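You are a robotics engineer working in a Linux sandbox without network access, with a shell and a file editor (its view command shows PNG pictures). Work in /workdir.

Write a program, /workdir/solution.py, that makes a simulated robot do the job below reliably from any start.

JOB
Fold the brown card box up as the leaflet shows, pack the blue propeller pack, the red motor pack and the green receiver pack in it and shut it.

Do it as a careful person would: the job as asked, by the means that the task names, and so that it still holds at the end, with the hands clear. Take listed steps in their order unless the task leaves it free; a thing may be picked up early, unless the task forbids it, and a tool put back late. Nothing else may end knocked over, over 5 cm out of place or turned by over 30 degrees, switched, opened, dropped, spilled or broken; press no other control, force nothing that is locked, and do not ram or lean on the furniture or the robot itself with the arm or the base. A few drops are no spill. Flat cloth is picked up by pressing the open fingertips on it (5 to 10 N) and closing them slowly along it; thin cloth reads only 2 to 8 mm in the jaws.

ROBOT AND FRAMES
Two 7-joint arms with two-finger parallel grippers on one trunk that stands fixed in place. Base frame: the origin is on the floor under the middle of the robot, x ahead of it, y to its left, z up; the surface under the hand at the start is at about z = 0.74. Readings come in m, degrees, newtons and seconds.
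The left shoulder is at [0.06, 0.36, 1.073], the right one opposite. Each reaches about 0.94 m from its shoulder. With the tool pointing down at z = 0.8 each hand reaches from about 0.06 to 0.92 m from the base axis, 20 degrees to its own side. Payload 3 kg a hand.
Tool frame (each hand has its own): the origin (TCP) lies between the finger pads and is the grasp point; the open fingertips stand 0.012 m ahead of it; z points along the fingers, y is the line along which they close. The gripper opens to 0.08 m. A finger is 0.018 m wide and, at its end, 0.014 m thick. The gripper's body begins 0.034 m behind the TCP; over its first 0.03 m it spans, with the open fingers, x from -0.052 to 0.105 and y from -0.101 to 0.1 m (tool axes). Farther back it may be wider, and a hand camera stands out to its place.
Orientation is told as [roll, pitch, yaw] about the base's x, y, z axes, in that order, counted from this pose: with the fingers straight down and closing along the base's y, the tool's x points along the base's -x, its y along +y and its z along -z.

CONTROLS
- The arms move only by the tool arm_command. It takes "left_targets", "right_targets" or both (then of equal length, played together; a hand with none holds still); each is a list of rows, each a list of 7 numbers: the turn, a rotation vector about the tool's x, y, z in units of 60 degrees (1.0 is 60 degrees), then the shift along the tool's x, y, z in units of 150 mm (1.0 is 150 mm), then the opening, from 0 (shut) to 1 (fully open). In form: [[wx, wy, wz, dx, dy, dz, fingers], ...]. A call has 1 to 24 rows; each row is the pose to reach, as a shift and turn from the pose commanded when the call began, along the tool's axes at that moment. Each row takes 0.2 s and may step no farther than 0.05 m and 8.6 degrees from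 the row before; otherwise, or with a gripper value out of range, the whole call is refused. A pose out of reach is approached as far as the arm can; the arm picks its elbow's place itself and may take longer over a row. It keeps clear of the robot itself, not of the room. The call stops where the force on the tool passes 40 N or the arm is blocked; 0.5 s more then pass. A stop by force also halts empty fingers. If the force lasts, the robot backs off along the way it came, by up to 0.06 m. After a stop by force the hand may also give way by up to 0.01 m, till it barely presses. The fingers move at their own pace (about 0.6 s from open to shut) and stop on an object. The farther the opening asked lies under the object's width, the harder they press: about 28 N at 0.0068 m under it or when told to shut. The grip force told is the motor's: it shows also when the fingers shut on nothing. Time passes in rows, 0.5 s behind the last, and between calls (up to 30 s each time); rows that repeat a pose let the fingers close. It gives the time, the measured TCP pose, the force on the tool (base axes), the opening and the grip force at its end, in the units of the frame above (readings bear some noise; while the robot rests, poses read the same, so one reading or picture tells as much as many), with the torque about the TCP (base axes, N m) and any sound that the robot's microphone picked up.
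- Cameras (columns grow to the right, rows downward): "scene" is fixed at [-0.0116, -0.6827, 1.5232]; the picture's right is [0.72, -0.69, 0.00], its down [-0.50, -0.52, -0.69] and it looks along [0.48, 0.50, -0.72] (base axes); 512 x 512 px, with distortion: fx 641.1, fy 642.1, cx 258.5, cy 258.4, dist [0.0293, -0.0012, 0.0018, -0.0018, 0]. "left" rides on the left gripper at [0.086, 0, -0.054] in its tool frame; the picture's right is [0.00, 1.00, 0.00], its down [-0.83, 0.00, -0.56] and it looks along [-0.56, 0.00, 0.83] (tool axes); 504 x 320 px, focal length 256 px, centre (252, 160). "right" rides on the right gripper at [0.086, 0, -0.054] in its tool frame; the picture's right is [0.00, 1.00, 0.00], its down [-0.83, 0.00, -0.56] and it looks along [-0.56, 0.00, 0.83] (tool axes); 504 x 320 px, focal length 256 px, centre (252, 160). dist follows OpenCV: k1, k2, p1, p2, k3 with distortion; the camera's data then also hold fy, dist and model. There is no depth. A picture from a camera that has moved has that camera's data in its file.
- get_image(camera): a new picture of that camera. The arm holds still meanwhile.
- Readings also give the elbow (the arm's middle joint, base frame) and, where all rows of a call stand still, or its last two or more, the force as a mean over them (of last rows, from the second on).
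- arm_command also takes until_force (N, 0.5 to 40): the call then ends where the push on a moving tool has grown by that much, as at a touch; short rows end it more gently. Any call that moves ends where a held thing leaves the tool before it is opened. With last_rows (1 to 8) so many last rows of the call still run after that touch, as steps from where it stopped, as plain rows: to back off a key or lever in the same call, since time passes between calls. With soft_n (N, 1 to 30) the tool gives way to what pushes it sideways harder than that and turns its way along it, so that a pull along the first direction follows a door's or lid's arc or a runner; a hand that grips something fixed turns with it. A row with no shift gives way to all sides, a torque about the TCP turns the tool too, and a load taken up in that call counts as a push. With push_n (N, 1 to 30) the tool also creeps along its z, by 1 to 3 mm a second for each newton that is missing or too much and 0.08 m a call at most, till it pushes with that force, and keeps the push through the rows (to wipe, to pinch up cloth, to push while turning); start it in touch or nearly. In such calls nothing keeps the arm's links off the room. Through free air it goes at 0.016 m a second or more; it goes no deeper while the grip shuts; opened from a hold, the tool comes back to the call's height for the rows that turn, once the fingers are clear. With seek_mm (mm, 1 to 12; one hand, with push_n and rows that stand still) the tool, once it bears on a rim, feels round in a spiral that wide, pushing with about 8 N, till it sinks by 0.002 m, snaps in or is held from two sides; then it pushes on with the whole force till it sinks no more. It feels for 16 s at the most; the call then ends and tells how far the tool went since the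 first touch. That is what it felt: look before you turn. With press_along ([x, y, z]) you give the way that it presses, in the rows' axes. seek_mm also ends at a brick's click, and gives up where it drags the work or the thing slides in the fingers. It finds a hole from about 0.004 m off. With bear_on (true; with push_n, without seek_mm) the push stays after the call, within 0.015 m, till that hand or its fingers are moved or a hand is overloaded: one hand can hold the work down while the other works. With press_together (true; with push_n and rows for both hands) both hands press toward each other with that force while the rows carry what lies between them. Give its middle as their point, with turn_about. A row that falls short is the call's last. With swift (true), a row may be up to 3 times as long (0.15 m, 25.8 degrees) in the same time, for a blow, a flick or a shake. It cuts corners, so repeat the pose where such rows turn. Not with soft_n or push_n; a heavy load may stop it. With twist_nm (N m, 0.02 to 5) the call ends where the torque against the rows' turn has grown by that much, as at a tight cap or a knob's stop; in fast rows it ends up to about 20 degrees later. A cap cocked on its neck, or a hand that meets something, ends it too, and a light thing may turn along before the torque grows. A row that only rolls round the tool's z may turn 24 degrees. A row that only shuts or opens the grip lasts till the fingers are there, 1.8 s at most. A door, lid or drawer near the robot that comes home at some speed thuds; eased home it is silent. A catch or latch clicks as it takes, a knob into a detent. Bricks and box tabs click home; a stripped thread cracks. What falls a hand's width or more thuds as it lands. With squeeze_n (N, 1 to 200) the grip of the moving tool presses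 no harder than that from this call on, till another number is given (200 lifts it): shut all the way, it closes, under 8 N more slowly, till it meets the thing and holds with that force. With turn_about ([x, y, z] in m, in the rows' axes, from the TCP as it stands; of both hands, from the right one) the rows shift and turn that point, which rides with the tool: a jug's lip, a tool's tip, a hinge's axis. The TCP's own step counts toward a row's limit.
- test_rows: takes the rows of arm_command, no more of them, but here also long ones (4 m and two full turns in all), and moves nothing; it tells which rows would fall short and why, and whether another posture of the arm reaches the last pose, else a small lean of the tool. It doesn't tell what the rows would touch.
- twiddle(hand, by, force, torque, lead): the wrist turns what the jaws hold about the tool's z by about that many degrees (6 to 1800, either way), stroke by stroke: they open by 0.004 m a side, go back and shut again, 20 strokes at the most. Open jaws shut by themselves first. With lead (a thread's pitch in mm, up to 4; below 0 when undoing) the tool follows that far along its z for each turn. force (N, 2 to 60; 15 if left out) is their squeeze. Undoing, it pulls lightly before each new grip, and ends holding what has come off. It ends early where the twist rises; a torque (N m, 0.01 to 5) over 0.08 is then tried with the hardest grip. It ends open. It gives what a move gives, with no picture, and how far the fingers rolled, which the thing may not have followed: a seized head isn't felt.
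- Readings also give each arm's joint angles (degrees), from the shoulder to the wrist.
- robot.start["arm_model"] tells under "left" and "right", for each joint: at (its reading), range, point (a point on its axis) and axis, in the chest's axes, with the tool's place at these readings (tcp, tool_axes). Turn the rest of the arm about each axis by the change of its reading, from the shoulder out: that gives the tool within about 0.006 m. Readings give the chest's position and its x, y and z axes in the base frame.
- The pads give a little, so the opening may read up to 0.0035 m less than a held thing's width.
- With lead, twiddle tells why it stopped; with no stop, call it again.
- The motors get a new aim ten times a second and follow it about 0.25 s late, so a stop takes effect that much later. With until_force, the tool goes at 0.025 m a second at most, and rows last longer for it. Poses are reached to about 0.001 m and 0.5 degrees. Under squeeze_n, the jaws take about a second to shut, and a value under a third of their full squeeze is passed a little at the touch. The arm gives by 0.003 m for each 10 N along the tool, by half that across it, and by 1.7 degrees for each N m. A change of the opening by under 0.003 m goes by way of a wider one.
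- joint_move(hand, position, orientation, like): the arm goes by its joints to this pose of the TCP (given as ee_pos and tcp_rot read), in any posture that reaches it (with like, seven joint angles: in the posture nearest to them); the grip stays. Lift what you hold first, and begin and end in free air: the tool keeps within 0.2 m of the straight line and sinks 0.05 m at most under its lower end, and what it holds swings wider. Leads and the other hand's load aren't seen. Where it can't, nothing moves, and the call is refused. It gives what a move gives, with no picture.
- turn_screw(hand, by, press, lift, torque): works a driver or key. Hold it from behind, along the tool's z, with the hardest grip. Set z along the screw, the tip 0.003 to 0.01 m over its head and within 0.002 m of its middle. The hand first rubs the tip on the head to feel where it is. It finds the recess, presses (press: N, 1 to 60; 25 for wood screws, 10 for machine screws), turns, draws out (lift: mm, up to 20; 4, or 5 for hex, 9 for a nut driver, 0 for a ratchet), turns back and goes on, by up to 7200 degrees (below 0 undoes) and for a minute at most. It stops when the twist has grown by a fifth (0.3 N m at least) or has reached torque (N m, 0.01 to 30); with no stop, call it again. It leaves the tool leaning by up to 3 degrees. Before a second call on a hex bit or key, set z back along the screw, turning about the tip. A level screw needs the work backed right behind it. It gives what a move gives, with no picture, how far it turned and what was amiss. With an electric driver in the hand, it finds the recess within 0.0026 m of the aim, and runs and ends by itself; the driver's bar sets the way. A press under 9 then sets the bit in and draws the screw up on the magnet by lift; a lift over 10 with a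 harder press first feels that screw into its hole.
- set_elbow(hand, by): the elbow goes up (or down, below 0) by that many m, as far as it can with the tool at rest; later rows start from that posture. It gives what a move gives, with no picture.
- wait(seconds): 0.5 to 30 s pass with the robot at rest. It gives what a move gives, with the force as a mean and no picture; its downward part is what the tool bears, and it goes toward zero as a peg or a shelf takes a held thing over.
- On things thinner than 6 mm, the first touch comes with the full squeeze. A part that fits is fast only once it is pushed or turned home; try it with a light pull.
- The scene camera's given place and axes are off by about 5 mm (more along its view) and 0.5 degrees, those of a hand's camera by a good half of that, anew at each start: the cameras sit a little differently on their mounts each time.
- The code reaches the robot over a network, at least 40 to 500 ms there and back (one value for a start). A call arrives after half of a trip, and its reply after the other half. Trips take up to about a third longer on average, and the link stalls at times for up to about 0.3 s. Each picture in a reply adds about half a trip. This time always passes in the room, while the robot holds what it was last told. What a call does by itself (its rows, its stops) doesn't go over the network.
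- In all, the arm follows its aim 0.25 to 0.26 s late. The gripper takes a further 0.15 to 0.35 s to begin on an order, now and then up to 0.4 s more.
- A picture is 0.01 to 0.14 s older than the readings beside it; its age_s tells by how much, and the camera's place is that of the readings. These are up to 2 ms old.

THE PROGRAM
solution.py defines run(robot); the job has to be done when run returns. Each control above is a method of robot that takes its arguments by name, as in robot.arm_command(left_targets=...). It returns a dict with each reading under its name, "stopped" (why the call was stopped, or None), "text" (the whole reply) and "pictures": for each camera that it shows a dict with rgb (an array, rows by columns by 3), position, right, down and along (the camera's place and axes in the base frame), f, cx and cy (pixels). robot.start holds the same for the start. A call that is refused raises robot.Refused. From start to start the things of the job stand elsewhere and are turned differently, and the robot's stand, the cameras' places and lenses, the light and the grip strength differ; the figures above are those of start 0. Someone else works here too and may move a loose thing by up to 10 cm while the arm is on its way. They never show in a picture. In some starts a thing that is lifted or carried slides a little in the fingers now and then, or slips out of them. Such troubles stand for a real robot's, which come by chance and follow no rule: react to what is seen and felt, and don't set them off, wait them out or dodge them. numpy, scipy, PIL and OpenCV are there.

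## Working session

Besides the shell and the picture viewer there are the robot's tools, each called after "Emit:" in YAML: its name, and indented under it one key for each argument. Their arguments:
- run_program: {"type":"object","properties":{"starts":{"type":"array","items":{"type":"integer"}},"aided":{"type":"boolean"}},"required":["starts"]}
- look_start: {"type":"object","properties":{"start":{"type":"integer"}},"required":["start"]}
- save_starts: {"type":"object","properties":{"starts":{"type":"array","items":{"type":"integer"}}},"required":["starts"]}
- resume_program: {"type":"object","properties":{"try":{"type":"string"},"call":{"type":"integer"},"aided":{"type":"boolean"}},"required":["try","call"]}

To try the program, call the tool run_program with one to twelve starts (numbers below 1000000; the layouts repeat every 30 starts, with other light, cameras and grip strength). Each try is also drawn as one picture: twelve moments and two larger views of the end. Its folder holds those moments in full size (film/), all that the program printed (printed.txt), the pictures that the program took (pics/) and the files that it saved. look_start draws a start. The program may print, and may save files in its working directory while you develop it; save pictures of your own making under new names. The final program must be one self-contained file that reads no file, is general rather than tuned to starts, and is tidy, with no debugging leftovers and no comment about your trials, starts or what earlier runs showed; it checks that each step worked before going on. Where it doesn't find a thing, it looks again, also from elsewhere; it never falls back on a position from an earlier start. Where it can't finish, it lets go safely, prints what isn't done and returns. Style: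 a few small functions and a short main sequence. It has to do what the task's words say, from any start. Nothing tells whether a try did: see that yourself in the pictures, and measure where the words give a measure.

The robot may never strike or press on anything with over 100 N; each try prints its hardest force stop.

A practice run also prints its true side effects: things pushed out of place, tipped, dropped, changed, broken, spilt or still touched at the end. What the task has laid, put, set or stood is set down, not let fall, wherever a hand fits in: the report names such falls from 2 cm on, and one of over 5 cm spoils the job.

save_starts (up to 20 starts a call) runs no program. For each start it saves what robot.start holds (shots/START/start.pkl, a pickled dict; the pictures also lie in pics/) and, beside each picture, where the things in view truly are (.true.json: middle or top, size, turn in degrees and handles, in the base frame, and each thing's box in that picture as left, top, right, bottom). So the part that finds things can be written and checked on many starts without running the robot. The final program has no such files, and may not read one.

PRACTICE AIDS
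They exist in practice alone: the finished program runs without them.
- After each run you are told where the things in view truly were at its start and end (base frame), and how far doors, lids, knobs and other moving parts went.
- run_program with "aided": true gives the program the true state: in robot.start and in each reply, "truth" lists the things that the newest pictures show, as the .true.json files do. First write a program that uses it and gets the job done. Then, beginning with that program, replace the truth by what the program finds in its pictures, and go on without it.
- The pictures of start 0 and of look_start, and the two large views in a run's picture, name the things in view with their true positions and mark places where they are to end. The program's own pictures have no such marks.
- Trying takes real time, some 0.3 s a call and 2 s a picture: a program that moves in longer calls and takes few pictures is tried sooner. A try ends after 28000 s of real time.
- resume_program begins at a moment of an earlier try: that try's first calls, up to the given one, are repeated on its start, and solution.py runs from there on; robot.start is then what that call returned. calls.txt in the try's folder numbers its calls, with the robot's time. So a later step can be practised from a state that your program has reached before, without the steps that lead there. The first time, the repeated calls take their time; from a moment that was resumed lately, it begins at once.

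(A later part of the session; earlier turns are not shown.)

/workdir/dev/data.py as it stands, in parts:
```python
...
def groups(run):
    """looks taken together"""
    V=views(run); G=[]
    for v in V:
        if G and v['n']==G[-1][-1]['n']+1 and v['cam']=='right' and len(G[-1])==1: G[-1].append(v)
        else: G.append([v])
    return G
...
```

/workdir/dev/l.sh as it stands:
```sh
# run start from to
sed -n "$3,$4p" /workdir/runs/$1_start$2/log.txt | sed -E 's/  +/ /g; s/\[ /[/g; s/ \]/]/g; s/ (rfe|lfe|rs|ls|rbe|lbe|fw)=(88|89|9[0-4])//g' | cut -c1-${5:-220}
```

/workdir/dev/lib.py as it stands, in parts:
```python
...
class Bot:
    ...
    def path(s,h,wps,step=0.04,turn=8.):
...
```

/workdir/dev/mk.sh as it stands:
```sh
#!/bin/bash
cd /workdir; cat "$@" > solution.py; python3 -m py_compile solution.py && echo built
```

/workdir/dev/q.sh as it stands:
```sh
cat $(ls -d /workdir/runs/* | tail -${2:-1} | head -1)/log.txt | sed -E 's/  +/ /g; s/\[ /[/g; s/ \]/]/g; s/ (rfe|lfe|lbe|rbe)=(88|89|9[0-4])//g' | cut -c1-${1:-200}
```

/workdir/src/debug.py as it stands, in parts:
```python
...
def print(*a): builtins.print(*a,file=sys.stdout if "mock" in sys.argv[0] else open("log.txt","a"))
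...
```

```bash
cd /workdir; bash dev/l.sh 100 9 112 147 200; echo; bash dev/l.sh 100 23 112 131 200
```

```text
[125] fold_ear:309 lF[-6 2 25] R[73.4 -96.6 85.7] g56.8/0 F[0 0 0] b[-1 0 0]0 fs=64 
[126] travel:182 L[10. 102.3 171.] g80.1/0 F[1 0 1] R[19.2 -189.9 171.3] g80.1/0 F[0 0 0] b[-1 0 0]0 fs=64 
SEE[128] box True 0.96 [475.8 -190.2 -2.3] err [0.4 0.2 -0.] fbe93/91 G[73 278] R[218 210] B[178 268]
[129] travel:182 L[-2.8 207.7 88.2] g0.0/23 F[1 1 1] R[0. -17.3 89.4] g80.1/0 F[0 0 0] b[-1 0 0]0 fs=64 ns=58 
[130] pin:194 R[1.5 -14.2 6.] g80.1/1 F[-4 0 19] b[-1 0 0]0 fs=61 ns=58 
[131] pin:197 R[1.7 -14.3 5.8] g80.1/0 F[-7 0 32] b[-1 0 0]0 fs=60 ns=58 
[132] lift_edge:241 L[-0.6 210.4 2.3] g0.0/22 F[0 0 0] rF[-6 0 31] b[-1 0 0]0 fs=59 ns=58 
[133] lift_edge:247 L[-0.1 209.8 1.3] g0.0/23 F[0 0 0] rF[-6 0 31] b[-1 0 0]0 fs=59 ns=58 
[134] lift_edge:247 L[0.3 208.1 1.] g0.0/23 F[0 0 0] rF[-6 0 31] b[-1 0 0]0 fs=59 ns=58 
[135] lift_edge:247 L[0.5 207.2 0.6] g0.0/23 F[0 2 2] rF[-6 0 31] b[0 0 0]0 fs=59 ns=58 
[136] lift_edge:247 L[1.1 205.1 0.9] g0.0/22 F[0 0 0] rF[-6 0 31] b[0 0 0]0 fs=59 ns=58 
[137] lift_edge:247 L[1. 204. 1.] g0.0/23 F[0 0 0] rF[-5 0 31] b[0 0 0]0 fs=59 ns=58 
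[138] lift_edge:247 L[1.3 202.3 0.9] g0.0/22 F[0 1 0] rF[-5 0 31] b[0 0 0]0 fs=59 ns=58 
[139] lift_edge:247 L[0.6 201.9 1.1] g0.0/23 F[0 3 0] rF[-5 0 31] b[0 0 0]0 fs=59 ns=58 
[140] lift_edge:247 L[0.6 201.9 0.9] g0.0/23 F[0 9 3] rF[-5 -1 31] b[0 0 0]0 fs=59 ns=58 
[141] lift_edge:248 L[1.2 185.2 38.3] g0.0/23 F[0 10 6] rF[-4 -2 32] b[0 -1 0]0 fs=59 iw=24 wt=23 ns=58 
[142] crack:258 L[-1.4 210.7 11.6] g0.0/23 F[-1 -1 0] rF[-4 -2 32] b[0 -1 0]0 fs=59 iw=8 wt=8 ns=58 
[143] raise_front:321 L[2.5 156.1 65.] g0.0/23 F[-1 3 0] rF[-4 -2 32] b[0 -1 0]0 fs=59 iw=24 wt=28 FW=24 ns=58 
[144] raise_front:322 L[0.7 59.6 74.8] g0.0/23 F[-1 1 2] rF[-5 -1 30] b[0 -1 0]0 fs=59 iw=20 wt=22 ffe=113 FW=98 ns=58 nfe=114 
[145] raise_front:323 L[0.8 185.8 108.8] g0.0/22 F[0 0 -1] rF[-4 -1 32] b[0 -1 0]0 fs=59 iw=11 wt=12 ffe=93 FW=48 ns=58 
[146] travel:182 L[7.8 100.7 170.3] g80.0/0 F[1 -1 0] R[19. -188.1 170.9] g80.1/0 F[0 -1 0] b[0 -1 0]0 fs=59 iw=11 wt=12 ffe=93 FW=48 
SEE[148] box True 0.96 [476.1 -191.1 -2.4] err [0.5 0.3 -0.1] FW46/48 wt21/12 iw3/11 G[73 278] R[218 211] B[178 269]
[149] travel:182 L[0.8 207.1 110.7] g59.5/0 F[0 0 -1] R[1.5 -78.6 110.7] g80.1/0 F[0 0 0] b[0 0 -1]0 fs=59 iw=11 wt=12 ffe=93 FW=48 ns=58 
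[150] lock_front:339 R[0.9 -82.5 49.5] g31.5/0 F[-2 0 22] b[0 0 -1]0 fs=82 iw=11 wt=12 ffe=93 FW=48 ns=84 
[151] lock_front:340 L[-0.7 131. 90.3] g59.7/0 F[0 0 -1] rF[-2 -1 23] b[0 0 -1]0 fs=82 iw=13 wt=15 ffe=93 FW=80 ns=84 
[152] lock_front:341 L[0.2 70.1 57.] g59.9/0 F[-1 1 3] rF[-1 0 21] b[0 0 -1]0 fs=82 iw=41 wt=49 ffe=102 FW=92 ns=84 nfe=104 
[153] lock_front:344 L[1.2 71.4 12.5] g36.8/4 F[0 -3 0] rF[-1 0 19] b[0 1 -1]0 fs=85 iw=105 wt=37 FW=89 ns=85 
[154] lock_front:344 L[0.9 85.5 12.3] g30.3/26 F[1 -5 0] rF[1 0 16] b[-1 12 -1]0 fbe=77 fs=86 iw=122 wt=27 FW=90 nbe=77 ns=88 
[155] lock_front:349 L[0.8 85.9 12.5] g30.1/25 F[0 -3 2] R[1.4 -82.8 47.1] g29.4/0 F[1 -1 15] b[-1 13 -1]0 fbe=76 fs=87 iw=126 wt=23 FW=90 nbe=76 ns=88 
[156] lock_front:349 L[1. 86.3 12.5] g29.7/25 F[-4 1 15] R[1.1 -82.9 46.6] g29.5/0 F[1 -2 14] b[-1 13 -1]0 fbe=76 fs=87 iw=127 wt=22 FW=90 nbe=76 ns=88 
[157] lock_front:349 L[3.2 91.6 11.8] g14.7/23 F[-10 14 30] R[0.8 -83.7 46.3] g28.3/0 F[1 -3 13] b[0 11 -1]-1 fbe=78 fs=88 iw=125 wt=46 FW=90 nbe=77 ns=88 
[158] lock_front:349 L[3.4 92. 11.2] g12.7/15 F[-6 16 31] R[0.6 -84.3 46.7] g30.6/0 F[1 -7 10] b[0 11 -1]-1 fbe=77 fs=88 iw=121 wt=53 FW=90 nbe=76 ns=88 
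[159] lock_front:349 L[3.8 92. 10.9] g12.3/11 F[-6 11 30] R[0.4 -83.4 44.5] g25.1/0 F[0 -1 14] b[0 10 -1]-1 fbe=80 fs=90 iw=118 wt=57 FW=90 nbe=79 ns=90 
[160] lock_front:349 L[4. 90.2 9.3] g17.0/17 F[-3 1 24] R[0.6 -83.3 46.1] g28.1/0 F[-1 -4 14] b[0 10 -1]-1 fbe=80 fs=88 iw=95 wt=75 FW=89 nbe=79 ns=88 
[161] lock_front:350 L[2.6 92.2 9.8] g27.9/1 F[2 -2 5] rF[-1 -3 15] b[0 10 -1]-1 fbe=80 fs=88 iw=94 wt=73 FW=89 nbe=79 ns=88 
While trying to fold the front wall to 90 degrees: the front wall's tabs did not click home

[125] crack:258 L[0.6 209.1 8.9] g0.1/28 F[0 1 -1] rF[-3 -2 31] b[1 0 0]0 fs=62 ns=61 wt=12 iw=4 
[126] raise_front:321 L[-0.6 155.8 64.5] g0.1/27 F[0 2 0] rF[-2 -2 30] b[1 0 0]0 fs=62 ns=61 FW=22 wt=40 iw=14 
[127] raise_front:322 L[0.1 60.4 75.1] g0.1/27 F[-1 0 6] rF[-3 -2 30] b[1 0 0]0 fs=62 ns=61 FW=90 wt=42 ffe=108 nfe=108 iw=13 
[128] raise_front:323 L[1.9 184.8 109.8] g0.1/27 F[0 0 0] rF[-1 -3 30] b[1 0 0]0 fs=62 ns=61 FW=43 wt=20 iw=4 
[129] travel:182 L[12.8 100.5 168.9] g79.8/0 F[1 0 1] R[19.3 -189.6 168.3] g79.8/0 F[0 1 0] b[1 0 0]0 fs=62 FW=43 wt=20 iw=4 
SEE[131] box True 0.96 [370.3 -78. -1.1] err [-0.5 0.4 0.3] FW45/43 wt17/20 iw5/4 G[98 286] R[31 259] B[-56 301]
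[132] travel:182 L[-0.4 209.6 111.3] g60.1/0 F[0 0 0] R[1.4 -81. 107.9] g79.8/0 F[1 0 0] b[1 0 0]0 fs=62 ns=61 FW=43 wt=20 iw=4 
[133] lock_front:339 R[-0.1 -79.8 48.2] g28.1/0 F[-2 1 21] b[1 0 0]0 fs=85 ns=87 FW=43 wt=20 iw=4 
[134] lock_front:340 L[-0.5 130.9 91.8] g60.0/0 F[1 2 1] rF[-1 1 21] b[1 0 0]0 fs=85 ns=87 FW=76 wt=28 iw=7 
[135] lock_front:341 L[-0.8 69.3 57.5] g60.1/0 F[0 0 2] rF[-3 0 19] b[1 -1 0]0 fs=86 ns=87 FW=89 wt=69 ffe=95 iw=21 
[136] lock_front:344 L[-1. 72.4 13.4] g36.7/1 F[0 -2 1] rF[-3 1 19] b[1 -1 0]0 fs=86 ns=87 FW=88 wt=60 fbe=93 iw=88 
[137] lock_front:344 L[-0.6 83.1 13.2] g8.6/35 F[-1 -4 0] rF[-1 1 17] b[1 0 2]0 t1 fs=88 ns=88 FW=90 bw=1 wt=61 fbe=94 nbe=93 iw=118 
[138] lock_front:349 L[-0.6 82.8 12.7] g10.6/2 F[0 -2 0] R[0.1 -80.1 47.2] g27.6/0 F[-1 1 17] b[1 0 0]0 t1 fs=88 ns=88 FW=90 wt=58 fbe=93 iw=120 
[139] lock_front:349 L[-0.3 82.5 10.6] g10.8/2 F[0 2 12] R[0.1 -79.9 47.] g27.2/0 F[0 1 17] b[1 0 0]0 fs=88 ns=88 FW=90 wt=60 fbe=93 iw=117 
[140] lock_front:349 L[0.1 82.6 10.] g11.4/4 F[-4 3 24] R[0.1 -80. 46.8] g27.1/0 F[0 0 15] b[1 0 0]0 fs=88 ns=88 FW=90 wt=67 fbe=93 iw=110 
[141] lock_front:349 L[0.2 82.6 9.7] g11.5/5 F[-6 2 30] R[0.8 -79.5 48.3] g32.0/0 F[3 1 13] b[1 0 0]0 fs=88 ns=88 FW=90 wt=70 fbe=95 nbe=95 iw=107 
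[142] lock_front:349 L[0.4 82.6 9.7] g11.5/5 F[-3 -1 29] R[0.2 -79.6 45.3] g25.2/0 F[-2 0 18] b[1 0 0]0 fs=91 ns=92 FW=90 wt=70 fbe=96 nbe=94 iw=107 
[143] lock_front:349 L[0. 82.3 9.7] g13.6/0 F[-5 -3 29] R[0.3 -80.4 47.2] g29.2/0 F[2 0 14] b[1 0 0]0 fs=88 ns=89 FW=90 wt=70 fbe=95 nbe=94 iw=106 
[144] lock_front:350 L[-0.4 84.4 10.3] g27.8/0 F[0 -2 4] rF[1 1 15] b[1 0 0]0 fs=88 ns=89 FW=89 wt=69 fbe=95 nbe=94 iw=101 
While trying to fold the front wall to 90 degrees: the front wall's tabs did not click home
```

```bash
cd /workdir; sed -n '/^def lock_front/,/^def slide/p' runs/089_start3/solution.py | tail -16; for s in 3 19 6 27 15; do echo == $s; grep -h "lock_front" runs/100_start$s/log.txt | sed -E 's/  +/ /g; s/\[ /[/g; s/lock_front//' | cut -c1-190; done
```

```text
    arms.go("right", on_ears(72, 80, 15), *map(on_ears, np.linspace(65, 43, 14), np.linspace(80, 26, 14)), rest=3)
    arms.go("left", leading(165, 85), leading(143, 80), *[leading(*(WALL_Y, 1.5) + polar(107 - a / 5, a)) for a in range(55, 91, 7)], rest=1)
    arms.go("left", *[leading(*p) for p in ((75, 90), (62, 89), (50, 87), (40, 83), (31, 76), (26, 68), (25, 61), (25, 56))], rest=1)
    for steps in (((41.5, 95, 48), (45, 93, 41), (50, 91, 35), (54, 90, 28), (54, 90, 20), (54, 90, 13)),
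                  ((59, 90, 13), (64, 90, 13), (69, 90, 13), (74, 90, 13), (78, 89, 13), (83, 83, 13))):
        arms.go("left", *[jaws(*step) for step in steps for _ in range(2)], rest=2)
    arms.clicks = 0
    for squeeze, z in ((8, 1), (200, 1), (8, -1), (200, -1), (4, -1)):
        if arms.clicks < 2:
            arms.go("left", jaws(83, 83, z)._replace(pace=1.5), rest=3, squeeze_n=squeeze)
    arms.go("left", jaws(69, 97, 8), rest=3, squeeze_n=200)
    if arms.clicks < 2:
        raise Trouble("the front wall's tabs did not click home")


def slide(arms, box, goal):
== 3
[145] :339 R[0.7 -81.4 49.3] g32.9/0 F[-6 -1 26] b[1 0 0]-0 fs=82 iw=5 wt=17 FW=46 ns=86 
[146] :340 L[-0.2 130.5 90.5] g60.0/0 F[1 1 1] rF[-3 1 21] b[1 0 0]-0 fs=85 iw=6 wt=22 FW=79 ns=89 
[147] :341 L[0.1 68.6 56.7] g60.0/0 F[0 1 2] rF[-3 1 21] b[1 0 0]-0 fs=86 ffe=97 iw=21 wt=68 FW=91 nfe=94 ns=89 
[148] :344 L[-0.2 72.1 11.2] g41.0/18 F[0 -2 0] rF[-4 1 20] b[2 3 0]-0 fs=86 iw=84 wt=52 FW=87 nbe=85 ns=89 
[149] :344 L[0.5 81.5 12.5] g37.1/32 F[0 -5 0] rF[-1 -1 18] b[1 11 0]-0 fs=87 fbe=78 iw=109 wt=30 FW=88 nbe=75 ns=91 
[150] :349 L[0.8 83.7 12.7] g29.8/31 F[-3 4 3] R[1.8 -82.9 46.1] g28.7/0 F[0 -2 18] b[1 11 0]-0 fs=87 fbe=77 iw=132 wt=17 FW=90 nbe=74 ns=91 
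[151] :349 L[2.6 86.2 12.3] g10.7/3 F[1 2 0] R[2. -84. 48.5] g29.4/0 F[0 -1 6] b[3 3 1]-0 fs=88 fbe=86 iw=120 wt=58 FW=90 nbe=83 ns=90 ['stopped in row 6 (left hand): the held thing left the
[152] :349 L[2.8 85.3 10.9] g11.6/7 F[0 13 14] R[2.2 -81.7 45.4] g28.0/0 F[1 -2 21] b[3 3 0]-0 fs=89 iw=116 wt=60 FW=90 nbe=86 ns=92 
[153] :349 L[3. 85.6 10.4] g10.8/10 F[-2 11 22] R[2.1 -81.4 45.3] g28.1/0 F[1 -2 20] b[3 3 0]-0 fs=89 iw=112 wt=65 FW=90 nbe=86 ns=92 
[154] :349 L[3.2 85.3 8.8] g25.5/0 F[0 0 2] R[3.4 -82.5 49. ] g33.7/0 F[0 -1 9] b[4 3 0]-0 fs=89 iw=100 wt=79 FW=90 nbe=86 ns=89 ['heard: click, click', 'stopped in row 4 (left hand): the he
[155] :349 L[3.8 85. 8.9] g11.4/4 F[0 5 22] R[2.5 -80.9 46.5] g32.0/0 F[7 -2 18] b[4 3 0]-0 fs=91 iw=100 wt=79 FW=90 ns=90 
[156] :350 L[1. 86.4 9.2] g28.6/0 F[1 0 3] rF[5 -1 19] b[4 3 0]-0 fs=91 iw=100 wt=79 FW=90 ns=90 
== 19
[137] :339 R[1.4 -80.7 47.8] g28.0/0 F[-3 0 18] b[1 0 0]0 fs=87 ns=87 iw=3 wt=19 FW=47 
[138] :340 L[-0.5 131. 90.4] g59.8/0 F[0 0 1] rF[-3 -1 18] b[1 0 0]0 fs=87 ns=87 iw=4 wt=24 FW=79 
[139] :341 L[-0.7 67.9 57.6] g60.0/0 F[3 0 2] rF[-2 -1 16] b[1 0 0]0 fs=88 ns=88 nfe=93 iw=17 wt=70 FW=91 
[140] :344 L[-0.5 71.8 13.3] g36.5/1 F[0 -2 1] rF[-2 -1 16] b[1 0 0]0 fs=88 ns=88 iw=70 wt=79 FW=88 
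[141] :344 L[-0.8 82.9 12.2] g9.2/28 F[1 0 0] rF[-1 0 15] b[1 0 2]0 t1 nbe=95 fs=88 ns=88 iw=106 wt=74 FW=90 
[142] :349 L[-0.5 83. 11.9] g11.1/0 F[0 -1 0] R[1.8 -80.4 47. ] g27.3/0 F[-1 1 15] b[1 0 0]0 nbe=95 fs=88 ns=88 iw=106 wt=73 FW=90 
[143] :349 L[-0. 82.4 9.2] g11.2/1 F[-4 3 11] R[1.9 -80.6 46.9] g27.2/0 F[0 0 14] b[1 0 0]0 nbe=95 fs=89 ns=89 iw=103 wt=76 FW=90 
[144] :349 L[0.2 82.2 8.7] g11.4/2 F[-6 2 19] R[1.9 -80.7 46.8] g27.0/0 F[1 0 14] b[1 0 0]0 nbe=95 fs=89 ns=89 iw=99 wt=80 FW=90 ['heard: click, click']
[145] :350 L[-0.3 83. 9. ] g28.3/0 F[-1 -1 3] rF[-2 0 15] b[1 0 0]0 nbe=95 fs=89 ns=89 iw=99 wt=80 FW=90 
== 6
[154] :339 R[2.5 -79.8 48.2] g28.2/0 F[-6 0 23] b[1 0 -1]0 fs=86 ns=88 FW=46 wt=17 iw=6 
[155] :340 L[0.1 130.5 90.1] g59.7/0 F[1 1 0] rF[-5 -2 23] b[2 0 -1]0 fs=87 ns=88 FW=79 wt=22 iw=7 
[156] :341 L[1.5 69.5 55.6] g59.8/1 F[1 -1 2] rF[-4 -1 22] b[2 0 -1]0 fs=88 ns=88 FW=88 wt=76 iw=17 
[157] :344 L[0.7 71.6 11.6] g36.2/1 F[1 -2 0] rF[-4 -1 22] b[2 0 -1]0 fs=88 ns=88 FW=88 wt=82 iw=66 
[158] :344 L[1.1 83.4 12.1] g9.0/35 F[-2 1 0] rF[-2 -1 22] b[3 0 0]0 t1 fs=88 ns=88 FW=90 wt=74 iw=106 
[159] :349 L[1.3 83.7 11.6] g10.8/1 F[0 -1 0] R[3.9 -79.7 47.3] g27.7/0 F[-2 0 21] b[3 0 -1]0 fs=88 ns=88 FW=90 wt=73 iw=106 
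[160] :349 L[1.7 83.1 8.7] g10.4/1 F[-3 -1 10] R[3.9 -79.9 47. ] g27.6/0 F[-1 0 20] b[3 0 -1]0 fs=89 ns=89 FW=90 wt=80 iw=99 ['heard: click, click']
[161] :350 L[1.7 84.6 9. ] g28.5/0 F[-2 -1 5] rF[-1 -1 20] b[3 0 -1]0 fs=89 ns=89 FW=90 wt=80 iw=99 
== 27
[175] :339 R[-0. -79.7 48.2] g27.2/0 F[-1 0 18] b[0 0 0]-0 ns=88 fs=86 iw=5 FW=48 wt=17 
[176] :340 L[0.6 129. 89.6] g59.9/0 F[1 1 0] rF[0 0 17] b[0 0 0]-0 ns=88 fs=87 iw=6 FW=81 wt=21 
[177] :341 L[0.3 69.6 56. ] g59.9/0 F[1 -1 2] rF[-2 0 16] b[0 0 0]-0 ns=88 fs=88 iw=17 FW=90 wt=73 ffe=93 
[178] :344 L[-1.3 72.2 12.5] g36.2/1 F[0 -2 1] rF[-2 0 16] b[0 0 0]-0 ns=88 fs=88 iw=68 FW=88 wt=81 
[179] :344 L[-0.8 85.2 11.8] g9.1/27 F[0 1 0] rF[0 -1 16] b[0 2 0]-0 ns=88 fs=88 iw=105 FW=90 wt=75 
[180] :349 L[-0.1 85.5 12.4] g10.6/1 F[0 -1 0] R[-0.1 -79.9 47.3] g27.0/0 F[0 0 16] b[0 2 0]-0 ns=88 fs=88 iw=105 FW=90 wt=75 
[181] :349 L[0.6 85. 8.9] g10.5/1 F[-1 0 7] R[-0.1 -80. 47.2] g26.7/0 F[0 -1 15] b[0 2 0]-0 ns=89 fs=89 iw=100 FW=90 wt=79 
[182] :349 L[0.7 84.6 8.7] g10.5/1 F[-4 3 17] R[-0.1 -80.1 47.2] g26.7/0 F[1 -1 15] b[1 2 0]-0 ns=89 fs=89 iw=99 FW=90 wt=80 ['heard: click, click']
[183] :350 L[0.4 85.3 9. ] g27.7/0 F[1 0 3] rF[0 -1 16] b[1 2 0]-0 ns=89 fs=89 iw=99 FW=90 wt=80 
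== 15
[193] :339 R[0.2 -79. 44.6] g30.2/1 F[-3 0 16] b[-1 -5 0]-3 fs=65 FW=46 ns=92 fbe=84 wt=17 nfe=93 iw=6 
[194] :340 L[-0. 130.6 90.8] g59.9/0 F[1 1 0] rF[-1 1 15] b[-1 -5 0]-3 fs=65 FW=76 ns=92 fbe=83 wt=21 nfe=93 iw=7 
[195] :341 L[0.9 66.6 60.1] g59.8/0 F[-3 3 10] rF[0 -1 15] b[-1 -5 0]-3 fs=77 FW=91 ffe=133 ns=92 fbe=83 wt=64 nfe=93 iw=20 
[196] :344 L[2.5 62.4 54. ] g55.2/0 F[-1 3 7] rF[0 0 6] b[-1 -5 0]-3 fs=85 FW=90 ffe=136 ns=92 fbe=83 wt=71 nfe=93 iw=20 nbe=93 ['stopped in row 9 (left hand): the force on the tool passed i
```

```bash
cd /workdir; bash dev/l.sh 100 15 152 174 260; grep -h "^SEE" runs/100_start27/log.txt | tail -22 | head -8 | cut -c1-200;  grep -h "^SEE" runs/100_start6/log.txt | tail -22 | head -8 | cut -c1-200
```

```text
[169] travel:182 L[12.1 101.2 170.2] g79.7/0 F[0 -1 0] R[20.4 -188.7 169.7] g79.7/0 F[0 0 0] b[0 -1 0]-0 fs=64 nfe=93 
SEE[171] box True 0.97 [371.6 -94.6 -1.6] err [-0.1 0.9 0.1] fbe89/88 G[228 113] R[116 188] B[185 164]
[172] travel:182 L[-0.7 209.1 89.6] g0.1/30 F[0 -1 -1] R[2. -15.2 89.1] g79.7/0 F[-1 0 1] b[0 0 0]-0 fs=64 ns=62 nfe=93 
[173] pin:194 R[-0.7 -15.8 5.8] g79.7/0 F[-4 -2 24] b[0 0 0]-0 fs=62 ns=61 nfe=93 
[174] pin:197 R[-0.7 -15.8 5.8] g79.7/0 F[-5 -2 30] b[0 0 0]-0 fs=62 ns=61 nfe=93 
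[175] lift_edge:241 L[-1.2 208.7 1.7] g0.1/29 F[0 0 0] rF[-5 -2 30] b[0 0 0]-0 fs=62 ns=61 nfe=93 
[176] lift_edge:247 L[-0.8 209.4 1.] g0.1/30 F[0 0 0] rF[-5 -2 30] b[0 0 0]-0 fs=62 ns=61 nfe=93 
[177] lift_edge:247 L[-0.1 208.2 0.6] g0.1/29 F[-1 2 3] rF[-5 -2 30] b[0 0 0]-0 fs=62 ns=61 nfe=93 
[178] lift_edge:247 L[-0.7 207.1 0.7] g0.1/30 F[0 3 3] rF[-5 -2 30] b[0 0 0]-0 fs=62 ns=61 nfe=93 
[179] lift_edge:247 L[-0.5 204.6 1.] g0.1/30 F[0 0 0] rF[-5 -2 30] b[0 0 0]-0 fs=62 ns=61 nfe=93 
[180] lift_edge:247 L[-0.7 202.7 0.7] g0.1/29 F[0 0 0] rF[-5 -2 30] b[0 0 0]-0 fs=62 ns=61 nfe=93 
[181] lift_edge:247 L[-0.5 202.4 0.6] g0.1/29 F[-1 2 3] rF[-4 -3 30] b[0 0 0]-0 fs=62 ns=61 nfe=93 
[182] lift_edge:247 L[-0.7 201.7 0.6] g0.1/30 F[-1 6 1] rF[-4 -2 30] b[0 0 0]-0 fs=62 ns=61 nfe=93 
[183] lift_edge:247 L[-0.7 201.6 0.6] g0.1/30 F[-1 10 2] rF[-4 -2 30] b[0 0 0]-0 fs=62 ns=61 nfe=93 
[184] lift_edge:248 L[-0. 183.2 37.] g0.1/29 F[0 5 2] rF[-4 -3 30] b[0 0 0]-0 fs=62 FW=5 ns=61 wt=27 nfe=93 iw=16 
[185] crack:258 L[-1.1 210.8 9.8] g0.1/30 F[0 0 0] rF[0 -3 29] b[0 0 0]-0 fs=62 FW=1 ns=61 wt=10 nfe=93 iw=5 
[186] raise_front:321 L[-0.1 155. 63.5] g0.1/30 F[0 2 0] rF[-1 -1 29] b[0 -1 0]-0 fs=62 FW=24 ns=61 wt=36 nfe=93 iw=15 
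[187] raise_front:322 L[-0.4 58.7 76.] g0.1/30 F[1 0 3] rF[-2 -1 30] b[0 -1 0]-0 fs=62 FW=96 ffe=113 ns=61 wt=31 nfe=113 iw=12 
[188] raise_front:323 L[-0.1 184.1 110.1] g0.1/29 F[0 -1 -1] rF[0 -2 29] b[0 0 0]-0 fs=62 FW=47 ns=61 wt=17 nfe=93 iw=6 
[189] travel:182 L[12.1 100.9 168.7] g80.0/0 F[0 0 0] R[19.7 -189.1 171.2] g79.7/0 F[1 0 0] b[0 -1 0]-0 fs=62 FW=47 wt=17 nfe=93 iw=6 
SEE[191] box True 0.94 [371.9 -94.7 -1.6] err [-0.1 1. 0.2] FW46/47 wt20/17 iw4/6 G[228 114] R[115 188] B[185 164]
[192] travel:182 L[-0.1 210.1 110.] g59.9/0 F[1 0 0] R[-2. -81.9 111.2] g79.7/0 F[1 0 0] b[0 -1 0]-0 fs=62 FW=47 ns=61 wt=17 nfe=93 iw=6 
[193] lock_front:339 R[0.2 -79. 44.6] g30.2/1 F[-3 0 16] b[-1 -5 0]-3 fs=65 FW=46 ns=92 fbe=84 wt=17 nfe=93 iw=6 
SEE[216] box True 0.88 [414.2 -94.3  -0.5] err [-0.1  0.1 -0. ] wt85/79 fw14/21 G[186  93] R[239 139] B[156 164]
SEE[240] box True 0.83 [421.5 -94.9  -1. ] err [ 0.1  0.1 -0.1] wt85/79 fw14/21 nw20 G[178  95] R[231 142] B[147 166]
SEE[251] box True 0.83 [421.6 -95.2  -1.5] err [-0.3  0.1 -0.2] wt85/79 fw89/89 G[177  97] R[230 144] B[145 168]
SEE[260] box True 0.85 [426.8 -96.5  -2. ] err [-0.1 -0.  -0. ] wt85/79 nw91/90 G[171  99] R[223 147] B[139 170]
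SEE[272] box True 0.83 [427.5 -96.8  -1.6] err [-0.2 -0.   0. ] bw10 G[170  97] R[223 146] B[139 169]
SEE[288] box True 0.85 [428.2 -94.7  -1.6] err [-0.5  1.   0. ] wt85/94 iw95/85 bw29/30 f45/47 G[170  95] R[223 143] B[139 167]
SEE[291] green True [428.2 -94.7  -1.6] err [-0.5  1.1  0. ] wt85/94 iw95/85 G[170  97] R[222 144] B[139 167]
SEE[300] green True [428.2 -94.7  -1.6] err [-0.4 -8.5  0.7] wt85/94 iw95/85 G[-26  26] R[222 144] B[139 167]
SEE[152] box True 0.97 [466.4 -31.9  -1.4] err [-0.4 -0.4 -0. ] FW46/46 wt17/17 iw5/6 G[201 209] R[ 40 264] B[149 257]
SEE[164] box True 0.89 [468.7 -31.4  -1.2] err [-0.4  0.2  0.1] FW89/90 wt85/80 iw95/99 fs89/89 ns89 G[199 208] R[ 39 263] B[148 256]
SEE[184] box True 0.9 [469.4 -34.1  -1.8] err [-0.8  0.3  0.1] fw22/24 G[196 212] R[ 35 266] B[145 260]
SEE[207] box True 0.91 [476.6 -33.9  -2.3] err [-0.8  0.4 -0.1] nw20 G[187 214] R[ 25 266] B[135 261]
SEE[218] box True 0.89 [478.9 -34.4  -3.7] err [ 0.1  0.3 -0.2] fw90/89 nbe92/85 G[180 218] R[ 17 267] B[127 264]
SEE[228] box True 0.92 [482.6 -35.   -4.1] err [-0.3  0.5 -0. ] nw90/90 nbe92/85 G[174 220] R[ 11 267] B[121 266]
SEE[240] box True 0.89 [483.1 -34.2  -4.1] err [-0.8  0.9 -0.1] bw0 nbe92/85 G[174 219] R[ 10 267] B[120 265]
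SEE[254] box True 0.93 [484.4 -33.6  -4.2] err [-0.2  0.6 -0.1] bw0 nbe92/85 G[172 219] R[  9 266] B[119 264]
```

```bash
cd /workdir; python3 - <<'E'
import sys; sys.path.insert(0,'dev')
from data import *
for s,n in ((13,154),(13,135),(27,0),(6,0)):
    G=groups(f'runs/100_start{s}'); print(s,[(i,g[-1]['n']) for i,g in enumerate(G) if g[-1]['n']==n or n==0 and 270<g[-1]['n']<320])
E
```

```text
13 [(19, 154)]
13 [(17, 135)]
27 [(27, 272), (28, 288), (29, 291), (30, 300), (31, 303), (32, 306), (33, 315), (34, 318)]
6 [(25, 280), (26, 283), (27, 292), (28, 295), (29, 298), (30, 305), (31, 308), (32, 315), (33, 318)]
```

```bash
cd /workdir; ls; wc -l src/*.py; cat mk.sh; cat src/motion.py
```

```text
__pycache__
dev
mk.sh
old
parts.py
pics
runs
shots
solution.py
src
start0
   23 src/aided.py
   74 src/debug.py
  305 src/fold.py
  301 src/main.py
  147 src/motion.py
   43 src/scan.py
   12 src/t1.py
   13 src/t2.py
   21 src/t3.py
   21 src/t4.py
   31 src/t5.py
    8 src/t6.py
    2 src/t7.py
   14 src/t8.py
    9 src/t9.py
  298 src/vision.py
 1322 total
#!/bin/bash
cd /workdir/src; cat motion.py fold.py vision.py main.py debug.py "$@" > ../solution.py; python3 -m py_compile ../solution.py && echo built
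"""Fold a card mailer box, pack three packs in it and shut it.

Lengths are in mm and angles in degrees.  The box's own frame has its origin on the table under the
middle of the base, x across the box (away from the robot), y toward the front wall and z up.
"""
import re
from collections import Counter, namedtuple
from functools import partial
from itertools import product

import cv2
import numpy as np
from scipy.ndimage import gaussian_filter1d
from scipy.spatial.transform import Rotation

HANDS = ("left", "right")
DOWN = np.diag([-1.0, 1.0, -1.0])
TABLE, CLEAR = 740.0, 90.0
Pose = namedtuple("Pose", "place axes gap pace", defaults=[40.0])


class Trouble(Exception):
    """A step did not come out as it should."""


def vec(*values):
    return np.array(values, float)


def turn(axis, angle):
    return Rotation.from_euler(axis, angle, degrees=True).as_matrix()


def polar(radius, angle):
    return radius * vec(np.cos(np.radians(angle)), np.sin(np.radians(angle)))


# ---------------------------------------------------------------- arms

class Arms:
    """Moves the hands through poses given in the base frame."""

    def __init__(self, robot):
        self.robot, self.reading, self.clicks = robot, robot.start, 0
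        self.aim = {hand: self.pose(hand) for hand in HANDS}

    def pose(self, hand):
        r = self.reading
        return Pose(1000 * vec(*r[hand + "_ee_pos"]), turn("xyz", r[hand + "_tcp_rot"]) @ DOWN,
                    float(np.clip(1000 * r[hand + "_gripper_width"], 0, 80)))

    def force(self, hand):
        return vec(*self.reading.get(hand + "_mean force", self.reading[hand + "_ft_force"]))

    def look(self, camera):
        return self.robot.get_image(camera=camera)["pictures"][camera]

    def between(self, paths):
        """Cuts the hands' ways into rows, so that both hands reach each of their poses together."""
        last, rows = {hand: self.aim[hand] for hand in paths}, {hand: [] for hand in paths}
        for index in range(max(map(len, paths.values()))):
            goals = {hand: path[min(index, len(path) - 1)] for hand, path in paths.items()}
            spins = {h: Rotation.from_matrix(last[h].axes.T @ goal.axes).as_rotvec() for h, goal in goals.items()}
            count = max(max(1, np.linalg.norm(goal.place - last[h].place) / goal.pace, np.degrees(np.linalg.norm(spins[h])) / 8)
                        for h, goal in goals.items())
            for part in np.linspace(0, 1, int(np.ceil(count - 1e-6)) + 1)[1:]:
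                for h, goal in goals.items():
                    rows[h].append(Pose(last[h].place + part * (goal.place - last[h].place),
                                        last[h].axes @ Rotation.from_rotvec(part * spins[h]).as_matrix(), goal.gap))
            last = goals
        return rows

    def row(self, hand, pose):
        start = self.aim[hand]
        spin = np.degrees(Rotation.from_matrix(start.axes.T @ pose.axes).as_rotvec())
        return [*(spin / 60).tolist(), *(start.axes.T @ (pose.place - start.place) / 150).tolist(), pose.gap / 80]

    def play(self, paths, limits):
        """Sends one call of rows and tells why it was stopped, if it was."""
        rows = {hand + "_targets": [self.row(hand, pose) for pose in path] for hand, path in paths.items()}
        self.reading = self.robot.arm_command(**rows, **limits)
        self.aim.update({hand: path[-1] for hand, path in paths.items()})
        self.clicks += self.reading["text"].count("click")
        why = self.reading["stopped"] or ("out of reach" if "out of reach" in self.reading["text"] else None)
        for hand in HANDS:
            pose, aim = self.pose(hand), self.aim[hand]
            astray = np.linalg.norm(self.force(hand)) < 1.8 and np.linalg.norm(pose.place - aim.place) > 1.8
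            if why or astray:
                self.aim[hand] = pose._replace(gap=aim.gap)
        return why

    def move(self, rest=0, spare=2, **paths_and_limits):
        """Plays left=[poses] and right=[poses], each at its pace in mm a row, and tells why it was stopped, if it was.

        After a jolt that has passed, both hands take up their poses again and the move goes on.
        """
        limits = {k: v for k, v in paths_and_limits.items() if k not in HANDS}
        paths = self.between({h: p for h, p in paths_and_limits.items() if h in HANDS})
        paths = {h: p + p[-1:] * rest for h, p in paths.items()}
        for first in range(0, max(map(len, paths.values())), 24):
            before = {h: [self.aim[h]._replace(pace=3)] for h in HANDS}
            why = self.play({h: p[first:first + 24] for h, p in paths.items()}, limits)
            if why and spare and re.search(r"held thing left|limit at 4. N", why):
                row = re.search(r"row (\d+)", why)
                reached = first + max(0, int(row[1]) - 2) if row else first
                again = {h: [p[reached]._replace(pace=3), *p[reached + 1:]] for h, p in paths.items()}
                return self.move(spare=spare - 1, **{**before, **again}, **limits)
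            if why:
                return why
        return None

    def both(self, **paths_and_options):
        why = self.move(**paths_and_options)
        if why:
            raise Trouble(f"a move was stopped: {why}")

    def go(self, hand, *poses, **options):
        self.both(**{hand: poses}, **options)

    def shifted(self, hand, shift=(0, 0, 0), gap=None, pace=40):
        aim = self.aim[hand]
        return Pose(aim.place + shift, aim.axes, aim.gap if gap is None else gap, pace)


class Frame:
    """A place and a turn on the table, with the size of what lies there; poses of the fingertips are told in it."""

    def __init__(self, x, y, yaw, size=(0, 0, 0)):
        self.origin, self.yaw, self.axes, self.size = vec(x, y, TABLE), yaw, turn("z", yaw), size

    def point(self, x, y, z=0.0):
        return self.origin + self.axes @ (x, y, z)

    def local(self, points):
        return (points - self.origin) @ self.axes

    def sub(self, x, y, yaw=0, size=(0, 0, 0)):
        return Frame(*self.point(x, y)[:2], self.yaw + yaw, size)

    def toward(self, other, part):
        return Frame(*(self.origin + part * (other.origin - self.origin))[:2], self.yaw + part * (other.yaw - self.yaw))

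    def tip(self, x, y, z, yaw=0, gap=0, lean=(0, 0), at=(0, 0), pace=40):
        """The pose that puts the point `at` of the fingertips' plane there; the wrist leans toward +x, +y."""
        axes = self.axes @ turn("y", lean[0]) @ turn("x", -lean[1]) @ turn("z", yaw) @ DOWN
        return Pose(self.point(x, y, z) - axes @ (*at, 12), axes, gap, pace)
```

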